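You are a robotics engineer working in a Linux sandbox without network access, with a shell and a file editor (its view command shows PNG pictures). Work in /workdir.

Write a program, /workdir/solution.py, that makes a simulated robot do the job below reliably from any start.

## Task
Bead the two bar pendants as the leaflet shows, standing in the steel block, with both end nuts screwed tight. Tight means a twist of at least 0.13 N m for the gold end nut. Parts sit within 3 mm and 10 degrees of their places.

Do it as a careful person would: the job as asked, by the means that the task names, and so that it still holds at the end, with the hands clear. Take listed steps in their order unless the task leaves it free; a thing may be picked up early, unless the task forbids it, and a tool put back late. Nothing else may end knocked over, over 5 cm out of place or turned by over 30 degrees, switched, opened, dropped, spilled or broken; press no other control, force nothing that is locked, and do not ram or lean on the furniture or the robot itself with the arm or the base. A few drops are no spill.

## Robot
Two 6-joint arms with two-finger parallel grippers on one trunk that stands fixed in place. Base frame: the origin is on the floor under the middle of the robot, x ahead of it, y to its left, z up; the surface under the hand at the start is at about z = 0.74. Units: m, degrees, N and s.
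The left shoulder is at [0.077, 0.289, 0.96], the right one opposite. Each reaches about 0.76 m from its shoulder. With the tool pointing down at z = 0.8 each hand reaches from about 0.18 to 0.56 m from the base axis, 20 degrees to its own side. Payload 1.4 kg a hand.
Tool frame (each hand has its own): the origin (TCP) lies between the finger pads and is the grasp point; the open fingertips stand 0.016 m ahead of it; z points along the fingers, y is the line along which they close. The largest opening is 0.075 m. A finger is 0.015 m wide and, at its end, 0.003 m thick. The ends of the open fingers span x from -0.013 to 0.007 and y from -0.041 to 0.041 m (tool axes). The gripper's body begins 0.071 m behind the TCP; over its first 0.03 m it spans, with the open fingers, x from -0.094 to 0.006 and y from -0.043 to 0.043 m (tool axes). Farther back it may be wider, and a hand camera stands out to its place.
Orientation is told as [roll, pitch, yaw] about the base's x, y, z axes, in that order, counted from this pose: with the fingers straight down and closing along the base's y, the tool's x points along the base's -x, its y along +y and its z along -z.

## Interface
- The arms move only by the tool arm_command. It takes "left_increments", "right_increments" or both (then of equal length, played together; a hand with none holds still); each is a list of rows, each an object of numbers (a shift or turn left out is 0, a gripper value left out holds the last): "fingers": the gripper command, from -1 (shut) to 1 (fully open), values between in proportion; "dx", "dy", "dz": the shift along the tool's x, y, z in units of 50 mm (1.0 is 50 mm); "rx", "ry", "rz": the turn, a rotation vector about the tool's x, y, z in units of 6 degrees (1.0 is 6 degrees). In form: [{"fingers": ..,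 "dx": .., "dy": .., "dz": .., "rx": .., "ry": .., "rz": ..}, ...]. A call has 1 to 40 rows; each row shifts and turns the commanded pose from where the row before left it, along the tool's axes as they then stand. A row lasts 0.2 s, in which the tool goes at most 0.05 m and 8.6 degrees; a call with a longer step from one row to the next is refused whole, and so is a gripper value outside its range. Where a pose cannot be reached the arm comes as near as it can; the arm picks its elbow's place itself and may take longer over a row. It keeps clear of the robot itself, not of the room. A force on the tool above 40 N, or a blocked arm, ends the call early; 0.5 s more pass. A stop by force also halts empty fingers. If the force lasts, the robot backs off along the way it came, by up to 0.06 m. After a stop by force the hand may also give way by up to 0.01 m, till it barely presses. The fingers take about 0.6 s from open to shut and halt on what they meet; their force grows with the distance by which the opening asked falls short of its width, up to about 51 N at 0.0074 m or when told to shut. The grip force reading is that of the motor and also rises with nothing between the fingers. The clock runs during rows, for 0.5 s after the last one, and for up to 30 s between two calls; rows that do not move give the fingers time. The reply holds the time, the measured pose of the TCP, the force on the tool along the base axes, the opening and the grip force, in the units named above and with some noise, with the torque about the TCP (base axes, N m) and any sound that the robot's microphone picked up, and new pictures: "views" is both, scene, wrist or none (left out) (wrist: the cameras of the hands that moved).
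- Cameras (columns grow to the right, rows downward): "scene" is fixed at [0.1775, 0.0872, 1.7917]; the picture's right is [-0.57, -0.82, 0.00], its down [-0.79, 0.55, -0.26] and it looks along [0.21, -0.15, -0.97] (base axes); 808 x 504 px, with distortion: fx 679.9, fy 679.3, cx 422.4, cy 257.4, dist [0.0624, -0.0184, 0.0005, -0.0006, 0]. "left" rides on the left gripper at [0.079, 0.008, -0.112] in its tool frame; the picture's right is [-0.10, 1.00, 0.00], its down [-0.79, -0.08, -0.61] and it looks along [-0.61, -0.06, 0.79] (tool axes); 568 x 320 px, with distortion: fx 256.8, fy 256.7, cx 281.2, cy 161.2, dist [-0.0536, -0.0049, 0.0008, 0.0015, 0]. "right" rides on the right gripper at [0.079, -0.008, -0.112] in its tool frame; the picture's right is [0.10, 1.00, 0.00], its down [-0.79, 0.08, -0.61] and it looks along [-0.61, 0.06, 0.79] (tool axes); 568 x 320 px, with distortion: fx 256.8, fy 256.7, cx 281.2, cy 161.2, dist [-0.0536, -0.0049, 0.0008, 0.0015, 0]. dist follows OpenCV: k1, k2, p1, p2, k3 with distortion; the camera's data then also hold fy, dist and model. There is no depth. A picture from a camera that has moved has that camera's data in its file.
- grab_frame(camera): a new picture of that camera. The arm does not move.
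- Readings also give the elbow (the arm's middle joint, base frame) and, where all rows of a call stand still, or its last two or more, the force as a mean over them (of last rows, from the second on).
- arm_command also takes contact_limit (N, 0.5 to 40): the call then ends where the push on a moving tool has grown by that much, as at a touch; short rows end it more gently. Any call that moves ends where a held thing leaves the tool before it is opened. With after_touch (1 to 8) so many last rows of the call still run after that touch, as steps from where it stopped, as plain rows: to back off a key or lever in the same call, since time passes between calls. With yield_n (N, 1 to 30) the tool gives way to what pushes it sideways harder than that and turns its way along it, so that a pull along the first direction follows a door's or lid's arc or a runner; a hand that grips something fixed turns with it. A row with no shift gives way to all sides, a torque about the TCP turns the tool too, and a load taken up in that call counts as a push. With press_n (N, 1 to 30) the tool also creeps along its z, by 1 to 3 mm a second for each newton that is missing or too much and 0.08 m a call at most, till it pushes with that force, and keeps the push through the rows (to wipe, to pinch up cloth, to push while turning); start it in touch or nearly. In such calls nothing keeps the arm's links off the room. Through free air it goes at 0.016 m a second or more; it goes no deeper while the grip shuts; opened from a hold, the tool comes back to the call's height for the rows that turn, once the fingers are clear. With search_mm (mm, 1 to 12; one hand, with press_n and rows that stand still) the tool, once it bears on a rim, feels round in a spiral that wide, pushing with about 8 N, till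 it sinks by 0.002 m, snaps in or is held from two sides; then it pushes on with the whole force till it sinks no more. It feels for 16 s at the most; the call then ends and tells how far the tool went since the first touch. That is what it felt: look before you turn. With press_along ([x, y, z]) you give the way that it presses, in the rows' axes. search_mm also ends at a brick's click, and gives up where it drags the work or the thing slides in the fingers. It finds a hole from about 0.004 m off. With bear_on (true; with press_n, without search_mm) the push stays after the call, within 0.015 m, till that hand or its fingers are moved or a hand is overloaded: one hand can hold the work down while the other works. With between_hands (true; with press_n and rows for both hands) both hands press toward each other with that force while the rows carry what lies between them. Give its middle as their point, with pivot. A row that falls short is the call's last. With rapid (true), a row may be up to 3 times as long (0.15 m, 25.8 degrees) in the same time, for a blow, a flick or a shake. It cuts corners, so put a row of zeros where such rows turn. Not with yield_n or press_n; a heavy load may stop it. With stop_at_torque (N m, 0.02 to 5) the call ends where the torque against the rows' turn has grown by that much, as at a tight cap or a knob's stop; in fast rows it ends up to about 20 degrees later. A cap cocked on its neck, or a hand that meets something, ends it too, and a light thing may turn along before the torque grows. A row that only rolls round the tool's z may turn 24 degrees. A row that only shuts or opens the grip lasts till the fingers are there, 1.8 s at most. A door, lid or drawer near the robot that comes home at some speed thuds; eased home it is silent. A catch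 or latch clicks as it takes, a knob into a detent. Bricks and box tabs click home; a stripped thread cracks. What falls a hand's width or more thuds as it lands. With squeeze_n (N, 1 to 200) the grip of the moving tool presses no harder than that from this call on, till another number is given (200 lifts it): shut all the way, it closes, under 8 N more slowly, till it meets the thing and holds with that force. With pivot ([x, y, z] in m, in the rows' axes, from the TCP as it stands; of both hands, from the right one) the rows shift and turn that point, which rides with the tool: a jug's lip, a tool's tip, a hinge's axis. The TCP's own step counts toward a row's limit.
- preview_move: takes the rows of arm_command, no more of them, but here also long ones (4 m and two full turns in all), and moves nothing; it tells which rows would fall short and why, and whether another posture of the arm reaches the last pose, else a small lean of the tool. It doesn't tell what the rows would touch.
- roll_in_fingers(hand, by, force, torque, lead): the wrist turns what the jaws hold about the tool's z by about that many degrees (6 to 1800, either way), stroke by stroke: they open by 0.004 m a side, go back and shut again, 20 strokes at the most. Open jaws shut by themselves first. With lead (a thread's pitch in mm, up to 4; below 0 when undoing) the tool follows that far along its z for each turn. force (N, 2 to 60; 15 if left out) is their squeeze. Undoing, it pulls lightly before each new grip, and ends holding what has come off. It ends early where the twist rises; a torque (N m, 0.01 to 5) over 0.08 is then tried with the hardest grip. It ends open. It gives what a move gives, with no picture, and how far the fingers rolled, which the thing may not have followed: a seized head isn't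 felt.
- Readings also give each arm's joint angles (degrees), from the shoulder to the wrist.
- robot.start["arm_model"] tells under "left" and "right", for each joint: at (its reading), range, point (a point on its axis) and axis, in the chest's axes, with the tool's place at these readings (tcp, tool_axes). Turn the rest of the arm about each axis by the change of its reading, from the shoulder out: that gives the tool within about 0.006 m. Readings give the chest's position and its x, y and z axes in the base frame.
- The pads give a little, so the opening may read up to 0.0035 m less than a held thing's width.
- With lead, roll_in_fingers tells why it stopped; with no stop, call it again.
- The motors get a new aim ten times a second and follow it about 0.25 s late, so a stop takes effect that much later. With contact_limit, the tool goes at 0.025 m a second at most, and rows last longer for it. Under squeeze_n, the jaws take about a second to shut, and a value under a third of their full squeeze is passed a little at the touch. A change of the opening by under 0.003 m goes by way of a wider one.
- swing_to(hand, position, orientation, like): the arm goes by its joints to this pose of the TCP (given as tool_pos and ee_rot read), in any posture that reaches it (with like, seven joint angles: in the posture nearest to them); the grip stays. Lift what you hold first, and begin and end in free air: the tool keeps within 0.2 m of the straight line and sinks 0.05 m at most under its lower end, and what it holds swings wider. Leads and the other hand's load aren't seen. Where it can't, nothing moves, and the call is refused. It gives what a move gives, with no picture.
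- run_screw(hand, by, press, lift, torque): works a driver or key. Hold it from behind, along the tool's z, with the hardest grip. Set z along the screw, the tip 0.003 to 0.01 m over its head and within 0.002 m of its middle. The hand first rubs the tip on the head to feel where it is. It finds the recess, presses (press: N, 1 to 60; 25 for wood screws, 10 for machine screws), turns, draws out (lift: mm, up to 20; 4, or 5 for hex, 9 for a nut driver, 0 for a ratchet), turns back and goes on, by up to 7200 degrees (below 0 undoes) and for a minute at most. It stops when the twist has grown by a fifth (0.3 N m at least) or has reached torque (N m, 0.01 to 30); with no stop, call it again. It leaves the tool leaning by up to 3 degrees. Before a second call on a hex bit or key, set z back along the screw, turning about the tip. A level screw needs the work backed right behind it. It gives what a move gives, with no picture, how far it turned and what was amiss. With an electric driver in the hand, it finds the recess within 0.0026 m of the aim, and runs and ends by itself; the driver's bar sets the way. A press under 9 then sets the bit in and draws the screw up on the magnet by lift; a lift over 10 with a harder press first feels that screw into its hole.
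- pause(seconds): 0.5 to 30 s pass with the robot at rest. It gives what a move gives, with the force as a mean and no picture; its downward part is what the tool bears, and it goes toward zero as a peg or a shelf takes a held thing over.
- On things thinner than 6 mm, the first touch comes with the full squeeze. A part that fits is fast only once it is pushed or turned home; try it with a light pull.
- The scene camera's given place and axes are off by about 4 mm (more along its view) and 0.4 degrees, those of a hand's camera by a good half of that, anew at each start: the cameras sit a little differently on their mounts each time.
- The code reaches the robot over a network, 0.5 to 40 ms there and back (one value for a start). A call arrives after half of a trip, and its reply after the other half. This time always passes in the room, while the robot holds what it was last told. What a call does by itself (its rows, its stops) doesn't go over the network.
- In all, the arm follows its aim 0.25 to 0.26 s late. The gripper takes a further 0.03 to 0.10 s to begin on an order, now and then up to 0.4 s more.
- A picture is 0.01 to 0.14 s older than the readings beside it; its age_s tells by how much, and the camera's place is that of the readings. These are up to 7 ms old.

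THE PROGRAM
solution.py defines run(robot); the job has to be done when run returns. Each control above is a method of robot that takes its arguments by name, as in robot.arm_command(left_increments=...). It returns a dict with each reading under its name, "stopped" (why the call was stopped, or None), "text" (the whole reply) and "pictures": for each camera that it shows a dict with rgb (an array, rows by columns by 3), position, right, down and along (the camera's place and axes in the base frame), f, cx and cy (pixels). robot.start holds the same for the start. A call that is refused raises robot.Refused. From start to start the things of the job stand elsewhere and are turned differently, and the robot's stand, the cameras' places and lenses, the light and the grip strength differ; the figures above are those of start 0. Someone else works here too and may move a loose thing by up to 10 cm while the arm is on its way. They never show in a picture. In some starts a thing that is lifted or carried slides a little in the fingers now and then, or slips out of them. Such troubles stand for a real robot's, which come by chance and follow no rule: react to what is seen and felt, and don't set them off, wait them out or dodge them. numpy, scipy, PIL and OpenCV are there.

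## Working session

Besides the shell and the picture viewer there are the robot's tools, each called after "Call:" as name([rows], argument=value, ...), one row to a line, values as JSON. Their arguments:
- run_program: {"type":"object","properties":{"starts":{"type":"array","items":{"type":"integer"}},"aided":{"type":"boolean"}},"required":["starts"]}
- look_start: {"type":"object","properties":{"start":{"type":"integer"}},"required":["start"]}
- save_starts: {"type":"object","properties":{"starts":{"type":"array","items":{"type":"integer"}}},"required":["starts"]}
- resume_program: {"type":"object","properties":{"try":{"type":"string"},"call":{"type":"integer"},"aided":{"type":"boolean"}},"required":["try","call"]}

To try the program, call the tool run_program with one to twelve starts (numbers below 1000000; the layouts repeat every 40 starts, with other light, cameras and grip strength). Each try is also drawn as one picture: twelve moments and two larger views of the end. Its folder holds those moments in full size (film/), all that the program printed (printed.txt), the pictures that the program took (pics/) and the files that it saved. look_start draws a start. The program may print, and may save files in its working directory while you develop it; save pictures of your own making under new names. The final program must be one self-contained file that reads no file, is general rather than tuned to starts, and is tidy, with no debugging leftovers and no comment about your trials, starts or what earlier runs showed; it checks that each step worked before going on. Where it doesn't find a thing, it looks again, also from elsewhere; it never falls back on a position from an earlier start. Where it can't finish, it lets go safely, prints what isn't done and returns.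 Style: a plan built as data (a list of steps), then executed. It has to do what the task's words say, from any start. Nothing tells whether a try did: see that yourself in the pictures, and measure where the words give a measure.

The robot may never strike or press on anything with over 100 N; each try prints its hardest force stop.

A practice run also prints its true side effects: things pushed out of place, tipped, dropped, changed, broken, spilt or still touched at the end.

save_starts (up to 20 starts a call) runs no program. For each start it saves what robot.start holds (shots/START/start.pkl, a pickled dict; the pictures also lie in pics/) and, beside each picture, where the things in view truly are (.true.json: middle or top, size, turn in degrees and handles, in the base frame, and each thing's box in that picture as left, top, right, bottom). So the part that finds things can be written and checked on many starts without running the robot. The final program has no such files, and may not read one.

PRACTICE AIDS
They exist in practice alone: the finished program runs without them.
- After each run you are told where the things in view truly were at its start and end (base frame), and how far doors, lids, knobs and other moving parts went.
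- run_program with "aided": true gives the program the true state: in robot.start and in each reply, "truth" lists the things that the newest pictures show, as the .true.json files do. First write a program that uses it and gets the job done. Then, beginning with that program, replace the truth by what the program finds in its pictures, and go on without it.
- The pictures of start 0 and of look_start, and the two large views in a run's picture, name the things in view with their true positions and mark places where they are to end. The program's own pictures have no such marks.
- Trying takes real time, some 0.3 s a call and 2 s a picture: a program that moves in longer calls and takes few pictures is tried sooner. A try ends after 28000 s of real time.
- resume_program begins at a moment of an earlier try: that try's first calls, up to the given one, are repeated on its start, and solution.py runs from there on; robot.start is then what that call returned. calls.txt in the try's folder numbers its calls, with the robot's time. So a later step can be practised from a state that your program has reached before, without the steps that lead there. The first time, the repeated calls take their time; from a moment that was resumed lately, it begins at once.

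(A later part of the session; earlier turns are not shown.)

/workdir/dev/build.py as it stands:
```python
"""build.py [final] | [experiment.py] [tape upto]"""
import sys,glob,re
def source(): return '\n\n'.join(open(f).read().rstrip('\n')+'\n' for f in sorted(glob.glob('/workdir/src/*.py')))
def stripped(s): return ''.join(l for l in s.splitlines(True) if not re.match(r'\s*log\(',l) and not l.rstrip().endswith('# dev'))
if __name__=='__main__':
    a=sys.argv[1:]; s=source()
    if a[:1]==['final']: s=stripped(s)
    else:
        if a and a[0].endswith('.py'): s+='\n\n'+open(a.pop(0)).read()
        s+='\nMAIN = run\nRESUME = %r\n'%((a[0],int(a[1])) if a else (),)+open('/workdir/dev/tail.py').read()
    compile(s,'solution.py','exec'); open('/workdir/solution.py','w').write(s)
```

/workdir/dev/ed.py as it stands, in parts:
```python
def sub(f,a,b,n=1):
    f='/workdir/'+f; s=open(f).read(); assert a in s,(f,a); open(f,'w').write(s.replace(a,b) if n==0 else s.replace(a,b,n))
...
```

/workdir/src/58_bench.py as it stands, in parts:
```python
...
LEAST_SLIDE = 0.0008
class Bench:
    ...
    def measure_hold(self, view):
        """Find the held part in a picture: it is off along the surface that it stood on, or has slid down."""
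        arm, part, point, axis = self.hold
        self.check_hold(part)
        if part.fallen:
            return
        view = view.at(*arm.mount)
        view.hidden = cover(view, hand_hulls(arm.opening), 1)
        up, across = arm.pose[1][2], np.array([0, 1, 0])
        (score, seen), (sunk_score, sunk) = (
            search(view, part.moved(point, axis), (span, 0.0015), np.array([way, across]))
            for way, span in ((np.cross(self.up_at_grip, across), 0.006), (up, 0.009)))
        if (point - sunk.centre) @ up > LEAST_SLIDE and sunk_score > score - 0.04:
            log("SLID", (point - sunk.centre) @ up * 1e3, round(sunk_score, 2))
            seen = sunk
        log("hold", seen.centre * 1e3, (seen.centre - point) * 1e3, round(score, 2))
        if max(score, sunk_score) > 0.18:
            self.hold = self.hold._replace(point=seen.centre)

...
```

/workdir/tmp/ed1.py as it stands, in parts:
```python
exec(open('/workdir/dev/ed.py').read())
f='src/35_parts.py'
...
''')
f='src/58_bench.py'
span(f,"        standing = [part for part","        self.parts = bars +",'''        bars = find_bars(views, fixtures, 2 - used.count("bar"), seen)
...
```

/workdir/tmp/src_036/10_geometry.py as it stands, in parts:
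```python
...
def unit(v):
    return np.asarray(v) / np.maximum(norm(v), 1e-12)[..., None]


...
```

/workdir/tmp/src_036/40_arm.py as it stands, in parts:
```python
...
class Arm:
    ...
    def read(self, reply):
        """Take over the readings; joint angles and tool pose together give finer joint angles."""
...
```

```bash
cd /workdir; cat > tmp/e1.py <<'E'
exec(open('/workdir/dev/ed.py').read())
sub('src/58_bench.py','''        if (point - sunk.centre) @ up > LEAST_SLIDE and sunk_score > score - 0.04:
''','''        from_aside = unit(view.p - point) @ up < 0.92
        if from_aside and (point - sunk.centre) @ up > LEAST_SLIDE and sunk_score > score - 0.04:
''')
E
python3 tmp/e1.py; cat runs/03[456]_start*/log.txt | grep SLID | awk '{printf "%.1f ", $4}'; echo; cat src/00_head.py; cat src/20_camera.py | head -120
```

```text
3.6 1.1 0.9 1.5 1.3 2.4 1.0 1.9 1.5 1.4 1.0 3.5 1.8 1.4 8.6 1.1 1.6 1.0 9.5 1.5 2.5 
"""Bead two bar pendants, standing in the steel block, and screw their end nuts tight."""
import copy
from collections import Counter, namedtuple
from contextlib import suppress
from itertools import cycle, dropwhile, product

import cv2
import numpy as np
from scipy.optimize import linear_sum_assignment
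from scipy.spatial.transform import Rotation

UP = np.array([0.0, 0.0, 1.0])
HANDS = ("left", "right")


class Trouble(Exception):
    """A step did not work."""
# ---------------------------------------------------------------- pictures

def line_field(logs):
    """The direction of edges, at twice its angle, of about unit length along their crests."""
    image = cv2.GaussianBlur(2 * logs - logs.mean(2, keepdims=True), (0, 0), 0.7)
    gx, gy = (cv2.Sobel(image, cv2.CV_32F, *order) / 8 for order in ((1, 0), (0, 1)))
    xx, yy, xy = (gx * gx).mean(2), (gy * gy).mean(2), (gx * gy).mean(2)
    crest = cv2.dilate(xx + yy, np.ones((3, 3)))
    return np.dstack([yy - xx, -2 * xy]) / (crest + 0.01 ** 2)[..., None]


class View:
    """A picture with its camera's lens and pose."""

    def __init__(self, picture):
        self.rgb = picture["rgb"]
        self.light = ((self.rgb / 140.0) ** 1.3 / 1.3).astype(np.float32)
        self.p = np.array(picture["position"], float)
        u, _, v = np.linalg.svd(np.array([picture["right"], picture["down"], picture["along"]]).T)
        self.R = u @ v
        self.f = np.array([picture["f"], picture.get("fy", picture["f"])])
        self.c = np.array([picture["cx"], picture["cy"]])
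        self.dist = np.array(picture.get("dist", np.zeros(5)), float)
        self.hidden = np.zeros(self.rgb.shape[:2], bool)
        self.logs = np.log(self.rgb.astype(np.float32) + 15)
        self.lines = line_field(self.logs)
        round_patch = cv2.getStructuringElement(cv2.MORPH_ELLIPSE, (5, 5))
        self.matt = np.minimum(self.logs, cv2.morphologyEx(self.logs, cv2.MORPH_OPEN, round_patch) + 0.2)
        self.grey = None

    def at(self, p, R):
        view = copy.copy(self)
        view.p, view.R = p, R
        return view

    def nudged(self, d):
        return self.at(self.p + d[:3], rot(d[3:6]) @ self.R)

    def pixels(self, local):
        z = np.maximum(local[..., 2], 1e-3)
        x, y = np.clip(local[..., 0] / z, -1.7, 1.7), np.clip(local[..., 1] / z, -1.2, 1.2)
        k, r = self.dist, x * x + y * y
        g = 1 + k[0] * r + k[1] * r * r
        return np.stack([x * g + 2 * k[2] * x * y + k[3] * (r + 2 * x * x),
                         y * g + k[2] * (r + 2 * y * y) + 2 * k[3] * x * y], -1) * self.f + self.c

    def project(self, points):
        return self.pixels((points - self.p) @ self.R)

    def depth(self, points):
        return (points - self.p) @ self.R[:, 2]

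    def shows(self, points, margin=4):
        """Whether points lie in the picture and are not behind the hand."""
        uv = self.project(points)
        size = np.array(self.hidden.shape[::-1])
        inside = ((uv > margin) & (uv < size - 1 - margin)).all(-1) & (self.depth(points) > 0.03)
        at = np.clip(uv, 0, size - 1).round().astype(int)
        return inside & ~self.hidden[at[..., 1], at[..., 0]]


def sample(image, uv):
    """Bilinear values of an image at pixel places of any shape."""
    places = uv.reshape(-1, 2).astype(np.float32)
    n = len(places)
    padded = np.vstack([places, np.zeros((1000 - n % 1000, 2), np.float32)])
    values = cv2.remap(image, padded.reshape(-1, 1000, 2), None, cv2.INTER_LINEAR,
                       borderMode=cv2.BORDER_REPLICATE)
    values = values.reshape(len(padded), -1)
    return values[:n].reshape(*uv.shape[:-1], values.shape[1])


def find_edges(image, uv, along, rise, reach):
    """For each expected edge point: the edge found across it, the normal and a weight.

    rise is 1 where the picture must get brighter along the normal, -1 where darker, else 0.
    """
    normal = along[:, ::-1] * [-1, 1]
    steps = np.arange(-reach - 1.5, reach + 1.6, 0.5)
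    line = uv[:, None] + steps[:, None] * normal[:, None]
    profile = sum(sample(image, line + side * along[:, None]) for side in (-1.2, 0, 1.2)) / 3
    slope = profile[:, 4:] + profile[:, 3:-1] - profile[:, 1:-3] - profile[:, :-4]
    steps = steps[2:-2]
    strength = np.sqrt(slope.mean(2) ** 2 + 4 * slope.var(2)) / 3
    middle = strength[:, 1:-1]
    score = ((middle >= strength[:, 2:]) & (middle > strength[:, :-2])) * np.sqrt(middle)
    score = score * np.exp(-(steps[1:-1] / reach) ** 2) * (rise * slope[:, 1:-1].sum(2).T >= 0).T
    best, rows = score.argmax(1) + 1, np.arange(len(uv))
    a, b, c = (strength[rows, best + i] for i in (-1, 0, 1))
    offset = steps[best] + np.clip(0.25 * (a - c) / np.minimum(a - 2 * b + c, -1e-6), -0.5, 0.5)
    contrast = b / (profile.mean((1, 2)) + 0.1) * (score.max(1) > 0)
    return uv + offset[:, None] * normal, normal, np.clip((contrast - 0.008) / 0.03, 0, 1)


def fit_edges(image, outline, prior, reaches, bias=0.15):
    """Fit a model's parameters, as changes from their expected values, to a picture's edges.

    outline(d) picks the edge points seen at parameters d; it returns a function that gives their
    pixels for any parameters, their directions in the picture, their rise, and the edge that each
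    is on. Returns the parameters, the picture's information on them, and which points fit.
    """
    d, held = np.zeros(len(prior)), np.linalg.inv(prior)
    for reach in reaches:
        pixels, along, rise, edge = outline(d)
        if len(edge) < 4:
            return d, np.zeros_like(prior), np.zeros(len(edge), bool)
        uv = pixels(d)
        found, normal, trust = find_edges(image, uv, along, rise, reach)
        slopes = np.stack([((pixels(d + 1e-5 * e) - uv) * normal).sum(1) / 1e-5
                           for e in np.eye(len(d))], 1)
        miss = ((uv - found) * normal).sum(1) - slopes @ d
        for narrowing in (2.5, 3.5, 5, 7):
            scale = max(0.45, reach / narrowing)
            weight = trust / (1 + ((miss + slopes @ d) / scale) ** 2) ** 2 / 0.4 ** 2
            weight /= 1 + 0.5 * bias ** 2 * np.bincount(edge, weight)[edge]
            information = slopes.T @ (weight[:, None] * slopes)
            d = -np.linalg.solve(information + held, slopes.T @ (weight * miss))
    return d, information, (abs(miss + slopes @ d) < 0.8) & (trust > 0.2)
```

```bash
cd /workdir; sed -n 1,76p src/10_geometry.py; sed -n 118,137p src/10_geometry.py; sed -n 120,180p src/20_camera.py; cat src/30_fixtures.py
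```

```text
# ---------------------------------------------------------------- geometry

DOWN = np.diag([-1.0, 1.0, -1.0])


def rot_x(a):
    c, s = np.cos(a), np.sin(a)
    return np.array([[1, 0, 0], [0, c, -s], [0, s, c]])


def rot_y(a):
    c, s = np.cos(a), np.sin(a)
    return np.array([[c, 0, s], [0, 1, 0], [-s, 0, c]])


def rot_z(a):
    c, s = np.cos(a), np.sin(a)
    return np.array([[c, -s, 0], [s, c, 0], [0, 0, 1]])


def rot(vector):
    return cv2.Rodrigues(np.array(vector, float))[0]


def rot_vector(matrix):
    return Rotation.from_matrix(matrix).as_rotvec()


def norm(v):
    return np.linalg.norm(v, axis=-1)


def unit(v):
    return np.asarray(v) / np.maximum(norm(v), 1e-12)[..., None]


def flat(v):
    return np.asarray(v) * [1, 1, 0]


def angle_between(a, b):
    return np.degrees(np.arccos(np.clip(unit(a) @ unit(b), -1, 1)))


def turn_between(a, b):
    """The least rotation that takes direction a to direction b."""
    return rot(unit(np.cross(a, b)) * np.radians(angle_between(a, b)))


def attitude(yaw, lean):
    """Tool axes with the camera facing along yaw and the fingers leaning that way (degrees)."""
    return rot_z(np.radians(yaw)) @ rot_y(-np.radians(lean)) @ DOWN


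def yaw_and_lean(R):
    yaw = np.arctan2(-R[0, 1], R[1, 1])
    return np.degrees(yaw), np.degrees(np.arctan2(-R[2, 0], -R[2, 2]))


def pose_for(point, place, R):
    """The pose that brings a point of the tool to a place."""
    return place - R @ point, R


def box_distance(beyond):
    """Distance from a box, given how far a point is beyond it along each axis."""
    return norm(np.maximum(beyond, 0)) + np.minimum(beyond.max(-1), 0)


def between(a, b, t):
    """The pose a fraction t of the way from pose a to pose b."""
    return a[0] + t * (b[0] - a[0]), rot(t * rot_vector(b[1] @ a[1].T)) @ a[1]


# ---------------------------------------------------------------- kinematics

                     np.arcsin(np.clip(-m[1, 2], -1, 1)), np.arctan2(m[1, 0], m[1, 1])])


def jacobian(hand, q):
    """Shift and turn of the tool for each joint."""
    points, wrist_axes, axes = chain(hand, q)
    side = wrist_axes[:, 1]
    spins = np.array([UP, side, side, side, wrist_axes[:, 0], -axes[:, 2]])
    pivots = np.array([BASE[hand], *points[:4], points[3]])
    return np.vstack([np.cross(spins, points[4] - pivots).T, spins.T])


def gravity_load(hand, q):
    """Rough torque of the arm's own weight on joints 2 to 5 (N m)."""
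    points, wrist_axes, axes = chain(hand, q)
    centres = np.vstack([(points[:3] + points[1:4]) / 2, points[3] + 0.07 * axes[:, 2]])
    weights = np.array([12.0, 10.0, 8.0, 8.0])
    levers = [weights[i:] @ (centres[i:] - points[i]) for i in range(4)]
    spins = [wrist_axes[:, 1]] * 3 + [wrist_axes[:, 0]]
    return np.array([v[0] * s[1] - v[1] * s[0] for v, s in zip(levers, spins)])

# ---------------------------------------------------------------- the hand in its own camera

FINGER_OUTER = np.array([[6.6, 3.22, 13], [6.6, 4.49, 6], [6.55, 5.55, 0], [6.56, 6.96, -8],
                         [6.7, 7.67, -12], [6.8, 9.18, -16], [6.8, 14.2, -28],
                         [6.76, 20.06, -42]]) / 1000
FINGER_INNER = np.array([[-49.2, 2.22, -34], [-37, 1.46, -20], [-22.4, 0.45, -4],
                         [-15.24, 0.08, 4], [-9.8, 0.12, 10]]) / 1000
FINGER_END = np.array([[6.17, 1.0, 15.96], [6.17, 1.6, 15.96]]) / 1000
FINGER_SECTIONS = [(16, -6, 2.6), (-12, -30, 7.7), (-50, -68, 23), (-80, -90, 25)]
MAX_OPENING = 0.0755


def nominal_mount(hand):
    """The camera's pose in the tool frame."""
    s = 1 if hand == "left" else -1
    along = unit([-0.6088, -0.0595 * s, 0.7911])
    down = unit(np.cross(along, [-0.0973 * s, 0.9952, 0]))
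    return np.array([0.0796, 0.0078 * s, -0.1122]), np.array([np.cross(down, along), down, along]).T


def hand_hulls(opening):
    """Convex pieces of fingers and gripper body in the tool frame."""
    hulls = [np.array([[x, y, z] for x in (0.007, -0.094) for y in (-0.045, 0.045)
                       for z in (-0.066, -0.105)])]
    for side in (-1, 1):
        rings = [[[x / 1000, side * (opening / 2 + y / 1000), z / 1000]
                  for x in (6.7, far) for y in (0, thick)] for z, far, thick in FINGER_SECTIONS]
        hulls += [np.array(a + b) for a, b in zip(rings, rings[1:])]
    return hulls


def cover(view, hulls, grow):
    """Mask of the pixels that convex pieces cover."""
    mask = np.zeros(view.rgb.shape[:2], np.uint8)
    for hull in hulls:
        corners = cv2.convexHull((view.project(hull) * 8).round().astype(np.int32))
        cv2.fillConvexPoly(mask, corners, 1, shift=3)
    return cv2.dilate(mask, cv2.getStructuringElement(cv2.MORPH_ELLIPSE, (2 * grow + 1,) * 2)) > 0


def fit_mount(view, opening, prior, reaches):
    """Correct a view, posed in the tool frame, by the outline of the empty fingers."""
    points, ahead, edges = [], [], []
    for side in (-1, 1):
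        for line, count in ((FINGER_OUTER, 36), (FINGER_INNER, 24), (FINGER_END, 3)):
            line = (line + [0, opening / 2, 0]) * [1, side, 1]
            run = np.r_[0, np.cumsum(norm(np.diff(line, axis=0)))]
            along = np.array([np.interp(np.linspace(0, run[-1], count), run, c) for c in line.T]).T
            points.append(along)
            ahead.append(along + 1e-4 * unit(np.gradient(along, axis=0)))
            edges.append(np.full(count, len(edges)))
    points, ahead, edges = np.vstack(points), np.vstack(ahead), np.hstack(edges)

    def pixels(d):
        return view.nudged(d).project(points)

    def outline(d):
        return pixels, unit(view.nudged(d).project(ahead) - pixels(d)), 0, edges

    return fit_edges(view.light, outline, prior, reaches)
# ---------------------------------------------------------------- board, block and stand

TABLE_Z, BOARD_Z, STAND_Z, BLOCK_Z = 0.74, 0.75, 0.7642, 0.776
BOARD_HALF = np.array([0.11, 0.31])
STAND_HALF = np.array([0.016, 0.05])
BLOCK_HALF = np.array([0.032, 0.065])
SLOT_HALF = np.array([0.0024, 0.0065])
STAND_ON_BOARD = np.array([0.05, -0.2003, 0])
BLOCK_ON_BOARD = np.array([0.01, 0, 0])
SLOT_Y = {"left": 0.035, "right": -0.035}
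BARS_IN_STAND = np.array([[0, 0.03, STAND_Z], [0, -0.03, STAND_Z]])
PINS = np.array([[x, y, BOARD_Z + 0.004] for x in (-0.055, 0, 0.055)
                 for y in (0.126, 0.174, 0.222, 0.27) if x < 0.05 or y > 0.2])
CORNERS = np.array([[-1, -1], [1, -1], [1, 1], [-1, 1]])
FIRST_BLOCK_EDGE = 40

# Rounded edges show a little off the box: (outward, upward) for near top, far top and foot.
BOARD_TRIM = np.array([[-0.8, -1.9], [0.3, -1.2], [0.2, 1.9]]) / 1000
STAND_TRIM = np.array([[-0.2, 0.0], [-0.15, 0.3], [-0.3, 0.4]]) / 1000
BLOCK_TRIM = np.array([[-0.25, -0.7], [-0.15, 0.0], [0.25, 0.7]]) / 1000


class Box:
    """An upright box; place is (x, y, yaw)."""

    def __init__(self, place, half, foot, top, trim=np.zeros((3, 2))):
        self.place, self.half, self.foot, self.top = np.array(place, float), half, foot, top
        self.R, self.trim = rot_z(place[2]), trim

    def point(self, local):
        return flat(self.place) + np.asarray(local) @ self.R.T

    def local(self, points):
        return (points - flat(self.place)) @ self.R

    def place_of(self, offset):
        """The place of a box that stands in line with this one."""
        return self.point([*offset[:2], self.place[2]])

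    def corners(self, z, trim=(0, 0)):
        return self.point(np.c_[CORNERS * (self.half + trim[0]), np.full(4, z + trim[1])])

    def outside(self, points):
        """Level distance from the footprint; below zero inside it."""
        return box_distance(abs(self.local(points)[..., :2]) - self.half)

    def distance(self, points):
        return box_distance(np.stack([self.outside(points), points[..., 2] - self.top], -1))

    def edges(self, eye):
        """The edges that show from a place, each with the rise of brightness across it."""
        near, far, foot = map(self.corners, (self.top, self.top, self.foot), self.trim)
        if self.foot == self.top:
            return [(far[i - 1], far[i], 1) for i in range(4)]
        facing = [np.cross(far[i] - far[i - 1], UP) @ (eye - far[i]) > 0 for i in range(4)]
        edges = []
        for i in range(4):
            if facing[i]:
                edges += [(near[i - 1], near[i], -1), (foot[i - 1], foot[i], 1)]
            else:
                edges.append((far[i - 1], far[i], int(self.foot == TABLE_Z)))
            if facing[i] != facing[i - 1]:
                edges.append((foot[i - 1], far[i - 1], 0))
        return edges

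    def hides(self, points, eye, margin=0.002):
        start = self.local(points)
        way = self.local(eye) - start + 1e-9
        a = (np.r_[-self.half, self.foot] - margin - start) / way
        b = (np.r_[self.half, self.top] + margin - start) / way
        enter, leave = np.minimum(a, b).max(-1), np.maximum(a, b).min(-1)
        return (enter < leave) & (leave > 0)


class Fixtures:
    """The board with the bars' stand on it, and the block."""

    def __init__(self, board, block=None):
        self.board = Box(board, BOARD_HALF, TABLE_Z, BOARD_Z, BOARD_TRIM)
        self.stand = Box(self.board.place_of(STAND_ON_BOARD), STAND_HALF, BOARD_Z, STAND_Z, STAND_TRIM)
        if block is None:
            block = self.board.place_of(BLOCK_ON_BOARD)
        self.block = Box(block, BLOCK_HALF, BOARD_Z, BLOCK_Z, BLOCK_TRIM)
        self.slots = {side: Box(self.block.place_of([0, y]), SLOT_HALF, BLOCK_Z, BLOCK_Z)
                      for side, y in SLOT_Y.items()}

    def slot(self, side):
        return self.slots[side].point(UP * BLOCK_Z)

    def ground(self, points):
        """Height of the surface on which a part at these places rests."""
        z = np.full(np.shape(points)[:-1], TABLE_Z)
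        for box in (self.board, self.stand, self.block):
            z = np.where(box.outside(points) < 0.0035, box.top, z)
        return z

    def edge_points(self, view, empty_slots=(), gap=4):
        """Points on the edges that a view shows: places, directions, rises, edge numbers."""
        boxes = [self.board, self.stand, self.block] + [self.slots[s] for s in empty_slots]
        t = np.linspace(0, 1, 100)
        rows = [np.zeros((0, 8))]
        for k, box in enumerate(boxes):
            for i, (a, b, rise) in enumerate(box.edges(view.p)):
                line = a + t[:, None] * (b - a)
                steps = norm(np.diff(view.project(line), axis=0)) * (view.depth(line[1:]) > 0.03)
                run = np.r_[0, np.cumsum(steps)]
                if run[-1] < 6:
                    continue
                n = max(1, int((run[-1] - 4) / gap))
                share = np.interp(2 + (np.arange(n) + 0.5) / n * (run[-1] - 4), run, t)
                line = a + share[:, None] * (b - a)
                seen = view.shows(line)
                for other in (self.stand, self.block):
                    if other is not box and k < 3:
                        seen &= ~other.hides(line, view.p)
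                rows.append(np.c_[line, np.tile([*unit(b - a), rise, 20 * k + i], (n, 1))][seen])
        rows = np.vstack(rows)
        points = rows[:, :3]
        along = unit(view.project(points + 1e-4 * rows[:, 3:6]) - view.project(points))
        return points, along, rows[:, 6], rows[:, 7].astype(int)


def edge_field(view, blur=1.5):
    """The picture's gradient, nearly of unit length on any clear edge."""
    grey = cv2.GaussianBlur(np.log(view.rgb.astype(np.float32) + 20).mean(2), (0, 0), blur)
    field = np.dstack([cv2.Sobel(grey, cv2.CV_32F, 1, 0), cv2.Sobel(grey, cv2.CV_32F, 0, 1)]) / 8
    field *= ~view.hidden[..., None]
    field[[0, -1]] = field[:, [0, -1]] = 0
    return field / (norm(field)[..., None] + 0.006)


def edge_support(field, uv, along):
    gradient = sample(field, uv)
    return (gradient ** 2).sum(-1) - 2 * (gradient * along).sum(-1) ** 2


def rough_turn(view, fixtures, span=32):
    """The turn of the camera that best lays the fixtures' edges on the picture's."""
    whole = copy.copy(view)
    whole.hidden = np.zeros_like(view.hidden)
    points, along, _, edge = fixtures.edge_points(whole, gap=6)
    field, steps = edge_field(view), np.arange(-span, span + 1, 2.0) / view.f[0]
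    best, turn = -np.inf, np.zeros(3)
    for roll in np.radians([-4.5, -3, -1.5, 0, 1.5, 3, 4.5]):
        turns = np.array([[a, b, roll] for a in steps for b in steps])
        uv = view.pixels((points - view.p) @ view.R @ Rotation.from_rotvec(turns).as_matrix())
        score = edge_support(field, uv, along) @ (1.0 + (edge >= FIRST_BLOCK_EDGE))
        if score.max() > best:
            best, turn = score.max(), turns[score.argmax()]
    return view.R @ turn


def fit_fixtures(view, fixtures, prior, reaches, empty_slots=(), start=np.zeros(9)):
    """Fit the camera's pose (six numbers) and the block's place (three) to a picture."""
    def outline(d):
        now = Fixtures(fixtures.board.place, fixtures.block.place + start[6:] + d[6:])
        points, along, rise, edge = now.edge_points(view.nudged(start + d), empty_slots)
        on_block = edge >= FIRST_BLOCK_EDGE
        in_block = now.block.local(points[on_block])

        def pixels(e):
            place = fixtures.block.place + start[6:] + e[6:]
            points[on_block] = flat(place) + in_block @ rot_z(place[2]).T
            return view.nudged(start + e).project(points)

        return pixels, along, rise, edge

    d, information, fits = fit_edges(view.light, outline, prior, reaches)
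    return start + d, information, fits


def board_guesses(view, count=3):
    """The likeliest places of the board in a picture: a dark slab, with the orange stand on it."""
    cell, half = 0.004, 96
    x, y = np.meshgrid(np.arange(-0.15, 1.02, cell), np.arange(-0.75, 0.75, cell), indexing="ij")
    plane = np.dstack([x, y, np.full_like(x, BOARD_Z)])
    logs = np.log(sample(view.rgb.astype(np.float32), view.project(plane)) + 20)
    seen = view.shows(plane).astype(np.uint8)

    def slopes(image, seen=None):
        image = cv2.GaussianBlur(image.astype(np.float32), (0, 0), 1.2)
        field = np.dstack([cv2.Sobel(image, cv2.CV_32F, 1, 0), cv2.Sobel(image, cv2.CV_32F, 0, 1)]) / 8
        if seen is not None:
            field *= cv2.erode(seen, np.ones((7, 7)))[..., None] / (norm(field)[..., None] + 0.02)
        return field

    field = np.dstack([slopes(-logs.mean(2), seen), slopes(logs[..., 0] - logs[..., 2], seen)])
    patch = np.dstack([*np.mgrid[-half:half + 1, -half:half + 1] * cell, np.zeros((2 * half + 1,) * 2)])
    yaws, scores = np.radians(np.arange(-24, 24.1, 1.5)), []
    for yaw in yaws:
        fixtures = Fixtures([0, 0, yaw])
        board, stand = (np.clip(0.5 - box.outside(patch) / cell, 0, 1)
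                        for box in (fixtures.board, fixtures.stand))
        scores.append(cv2.matchTemplate(field, np.dstack([slopes(board), slopes(stand)]), cv2.TM_CCORR))
    scores, guesses = np.array(scores), []
    for _ in range(count):
        k, i, j = np.unravel_index(scores.argmax(), scores.shape)
        guesses.append(np.array([x[i + half, 0], y[0, j + half], yaws[k]]))
        scores[:, max(i - 8, 0):i + 9, max(j - 8, 0):j + 9] = -np.inf
    return guesses
```

```bash
cd /workdir; python3 dev/build.py; python3 dev/lint.py
```

```text
unused top ['_os']
unused attrs ['truth', 'seen']
unused in tighten ['name']
UNDEFINED top x
UNDEFINED top y
UNDEFINED top a
UNDEFINED top r
UNDEFINED top z
UNDEFINED top s
UNDEFINED print TAPE
UNDEFINED log TAPE
UNDEFINED run TAPE
lines 2335 long [(1278, 127), (1820, 158), (1892, 121), (2030, 134), (2152, 130)]
```

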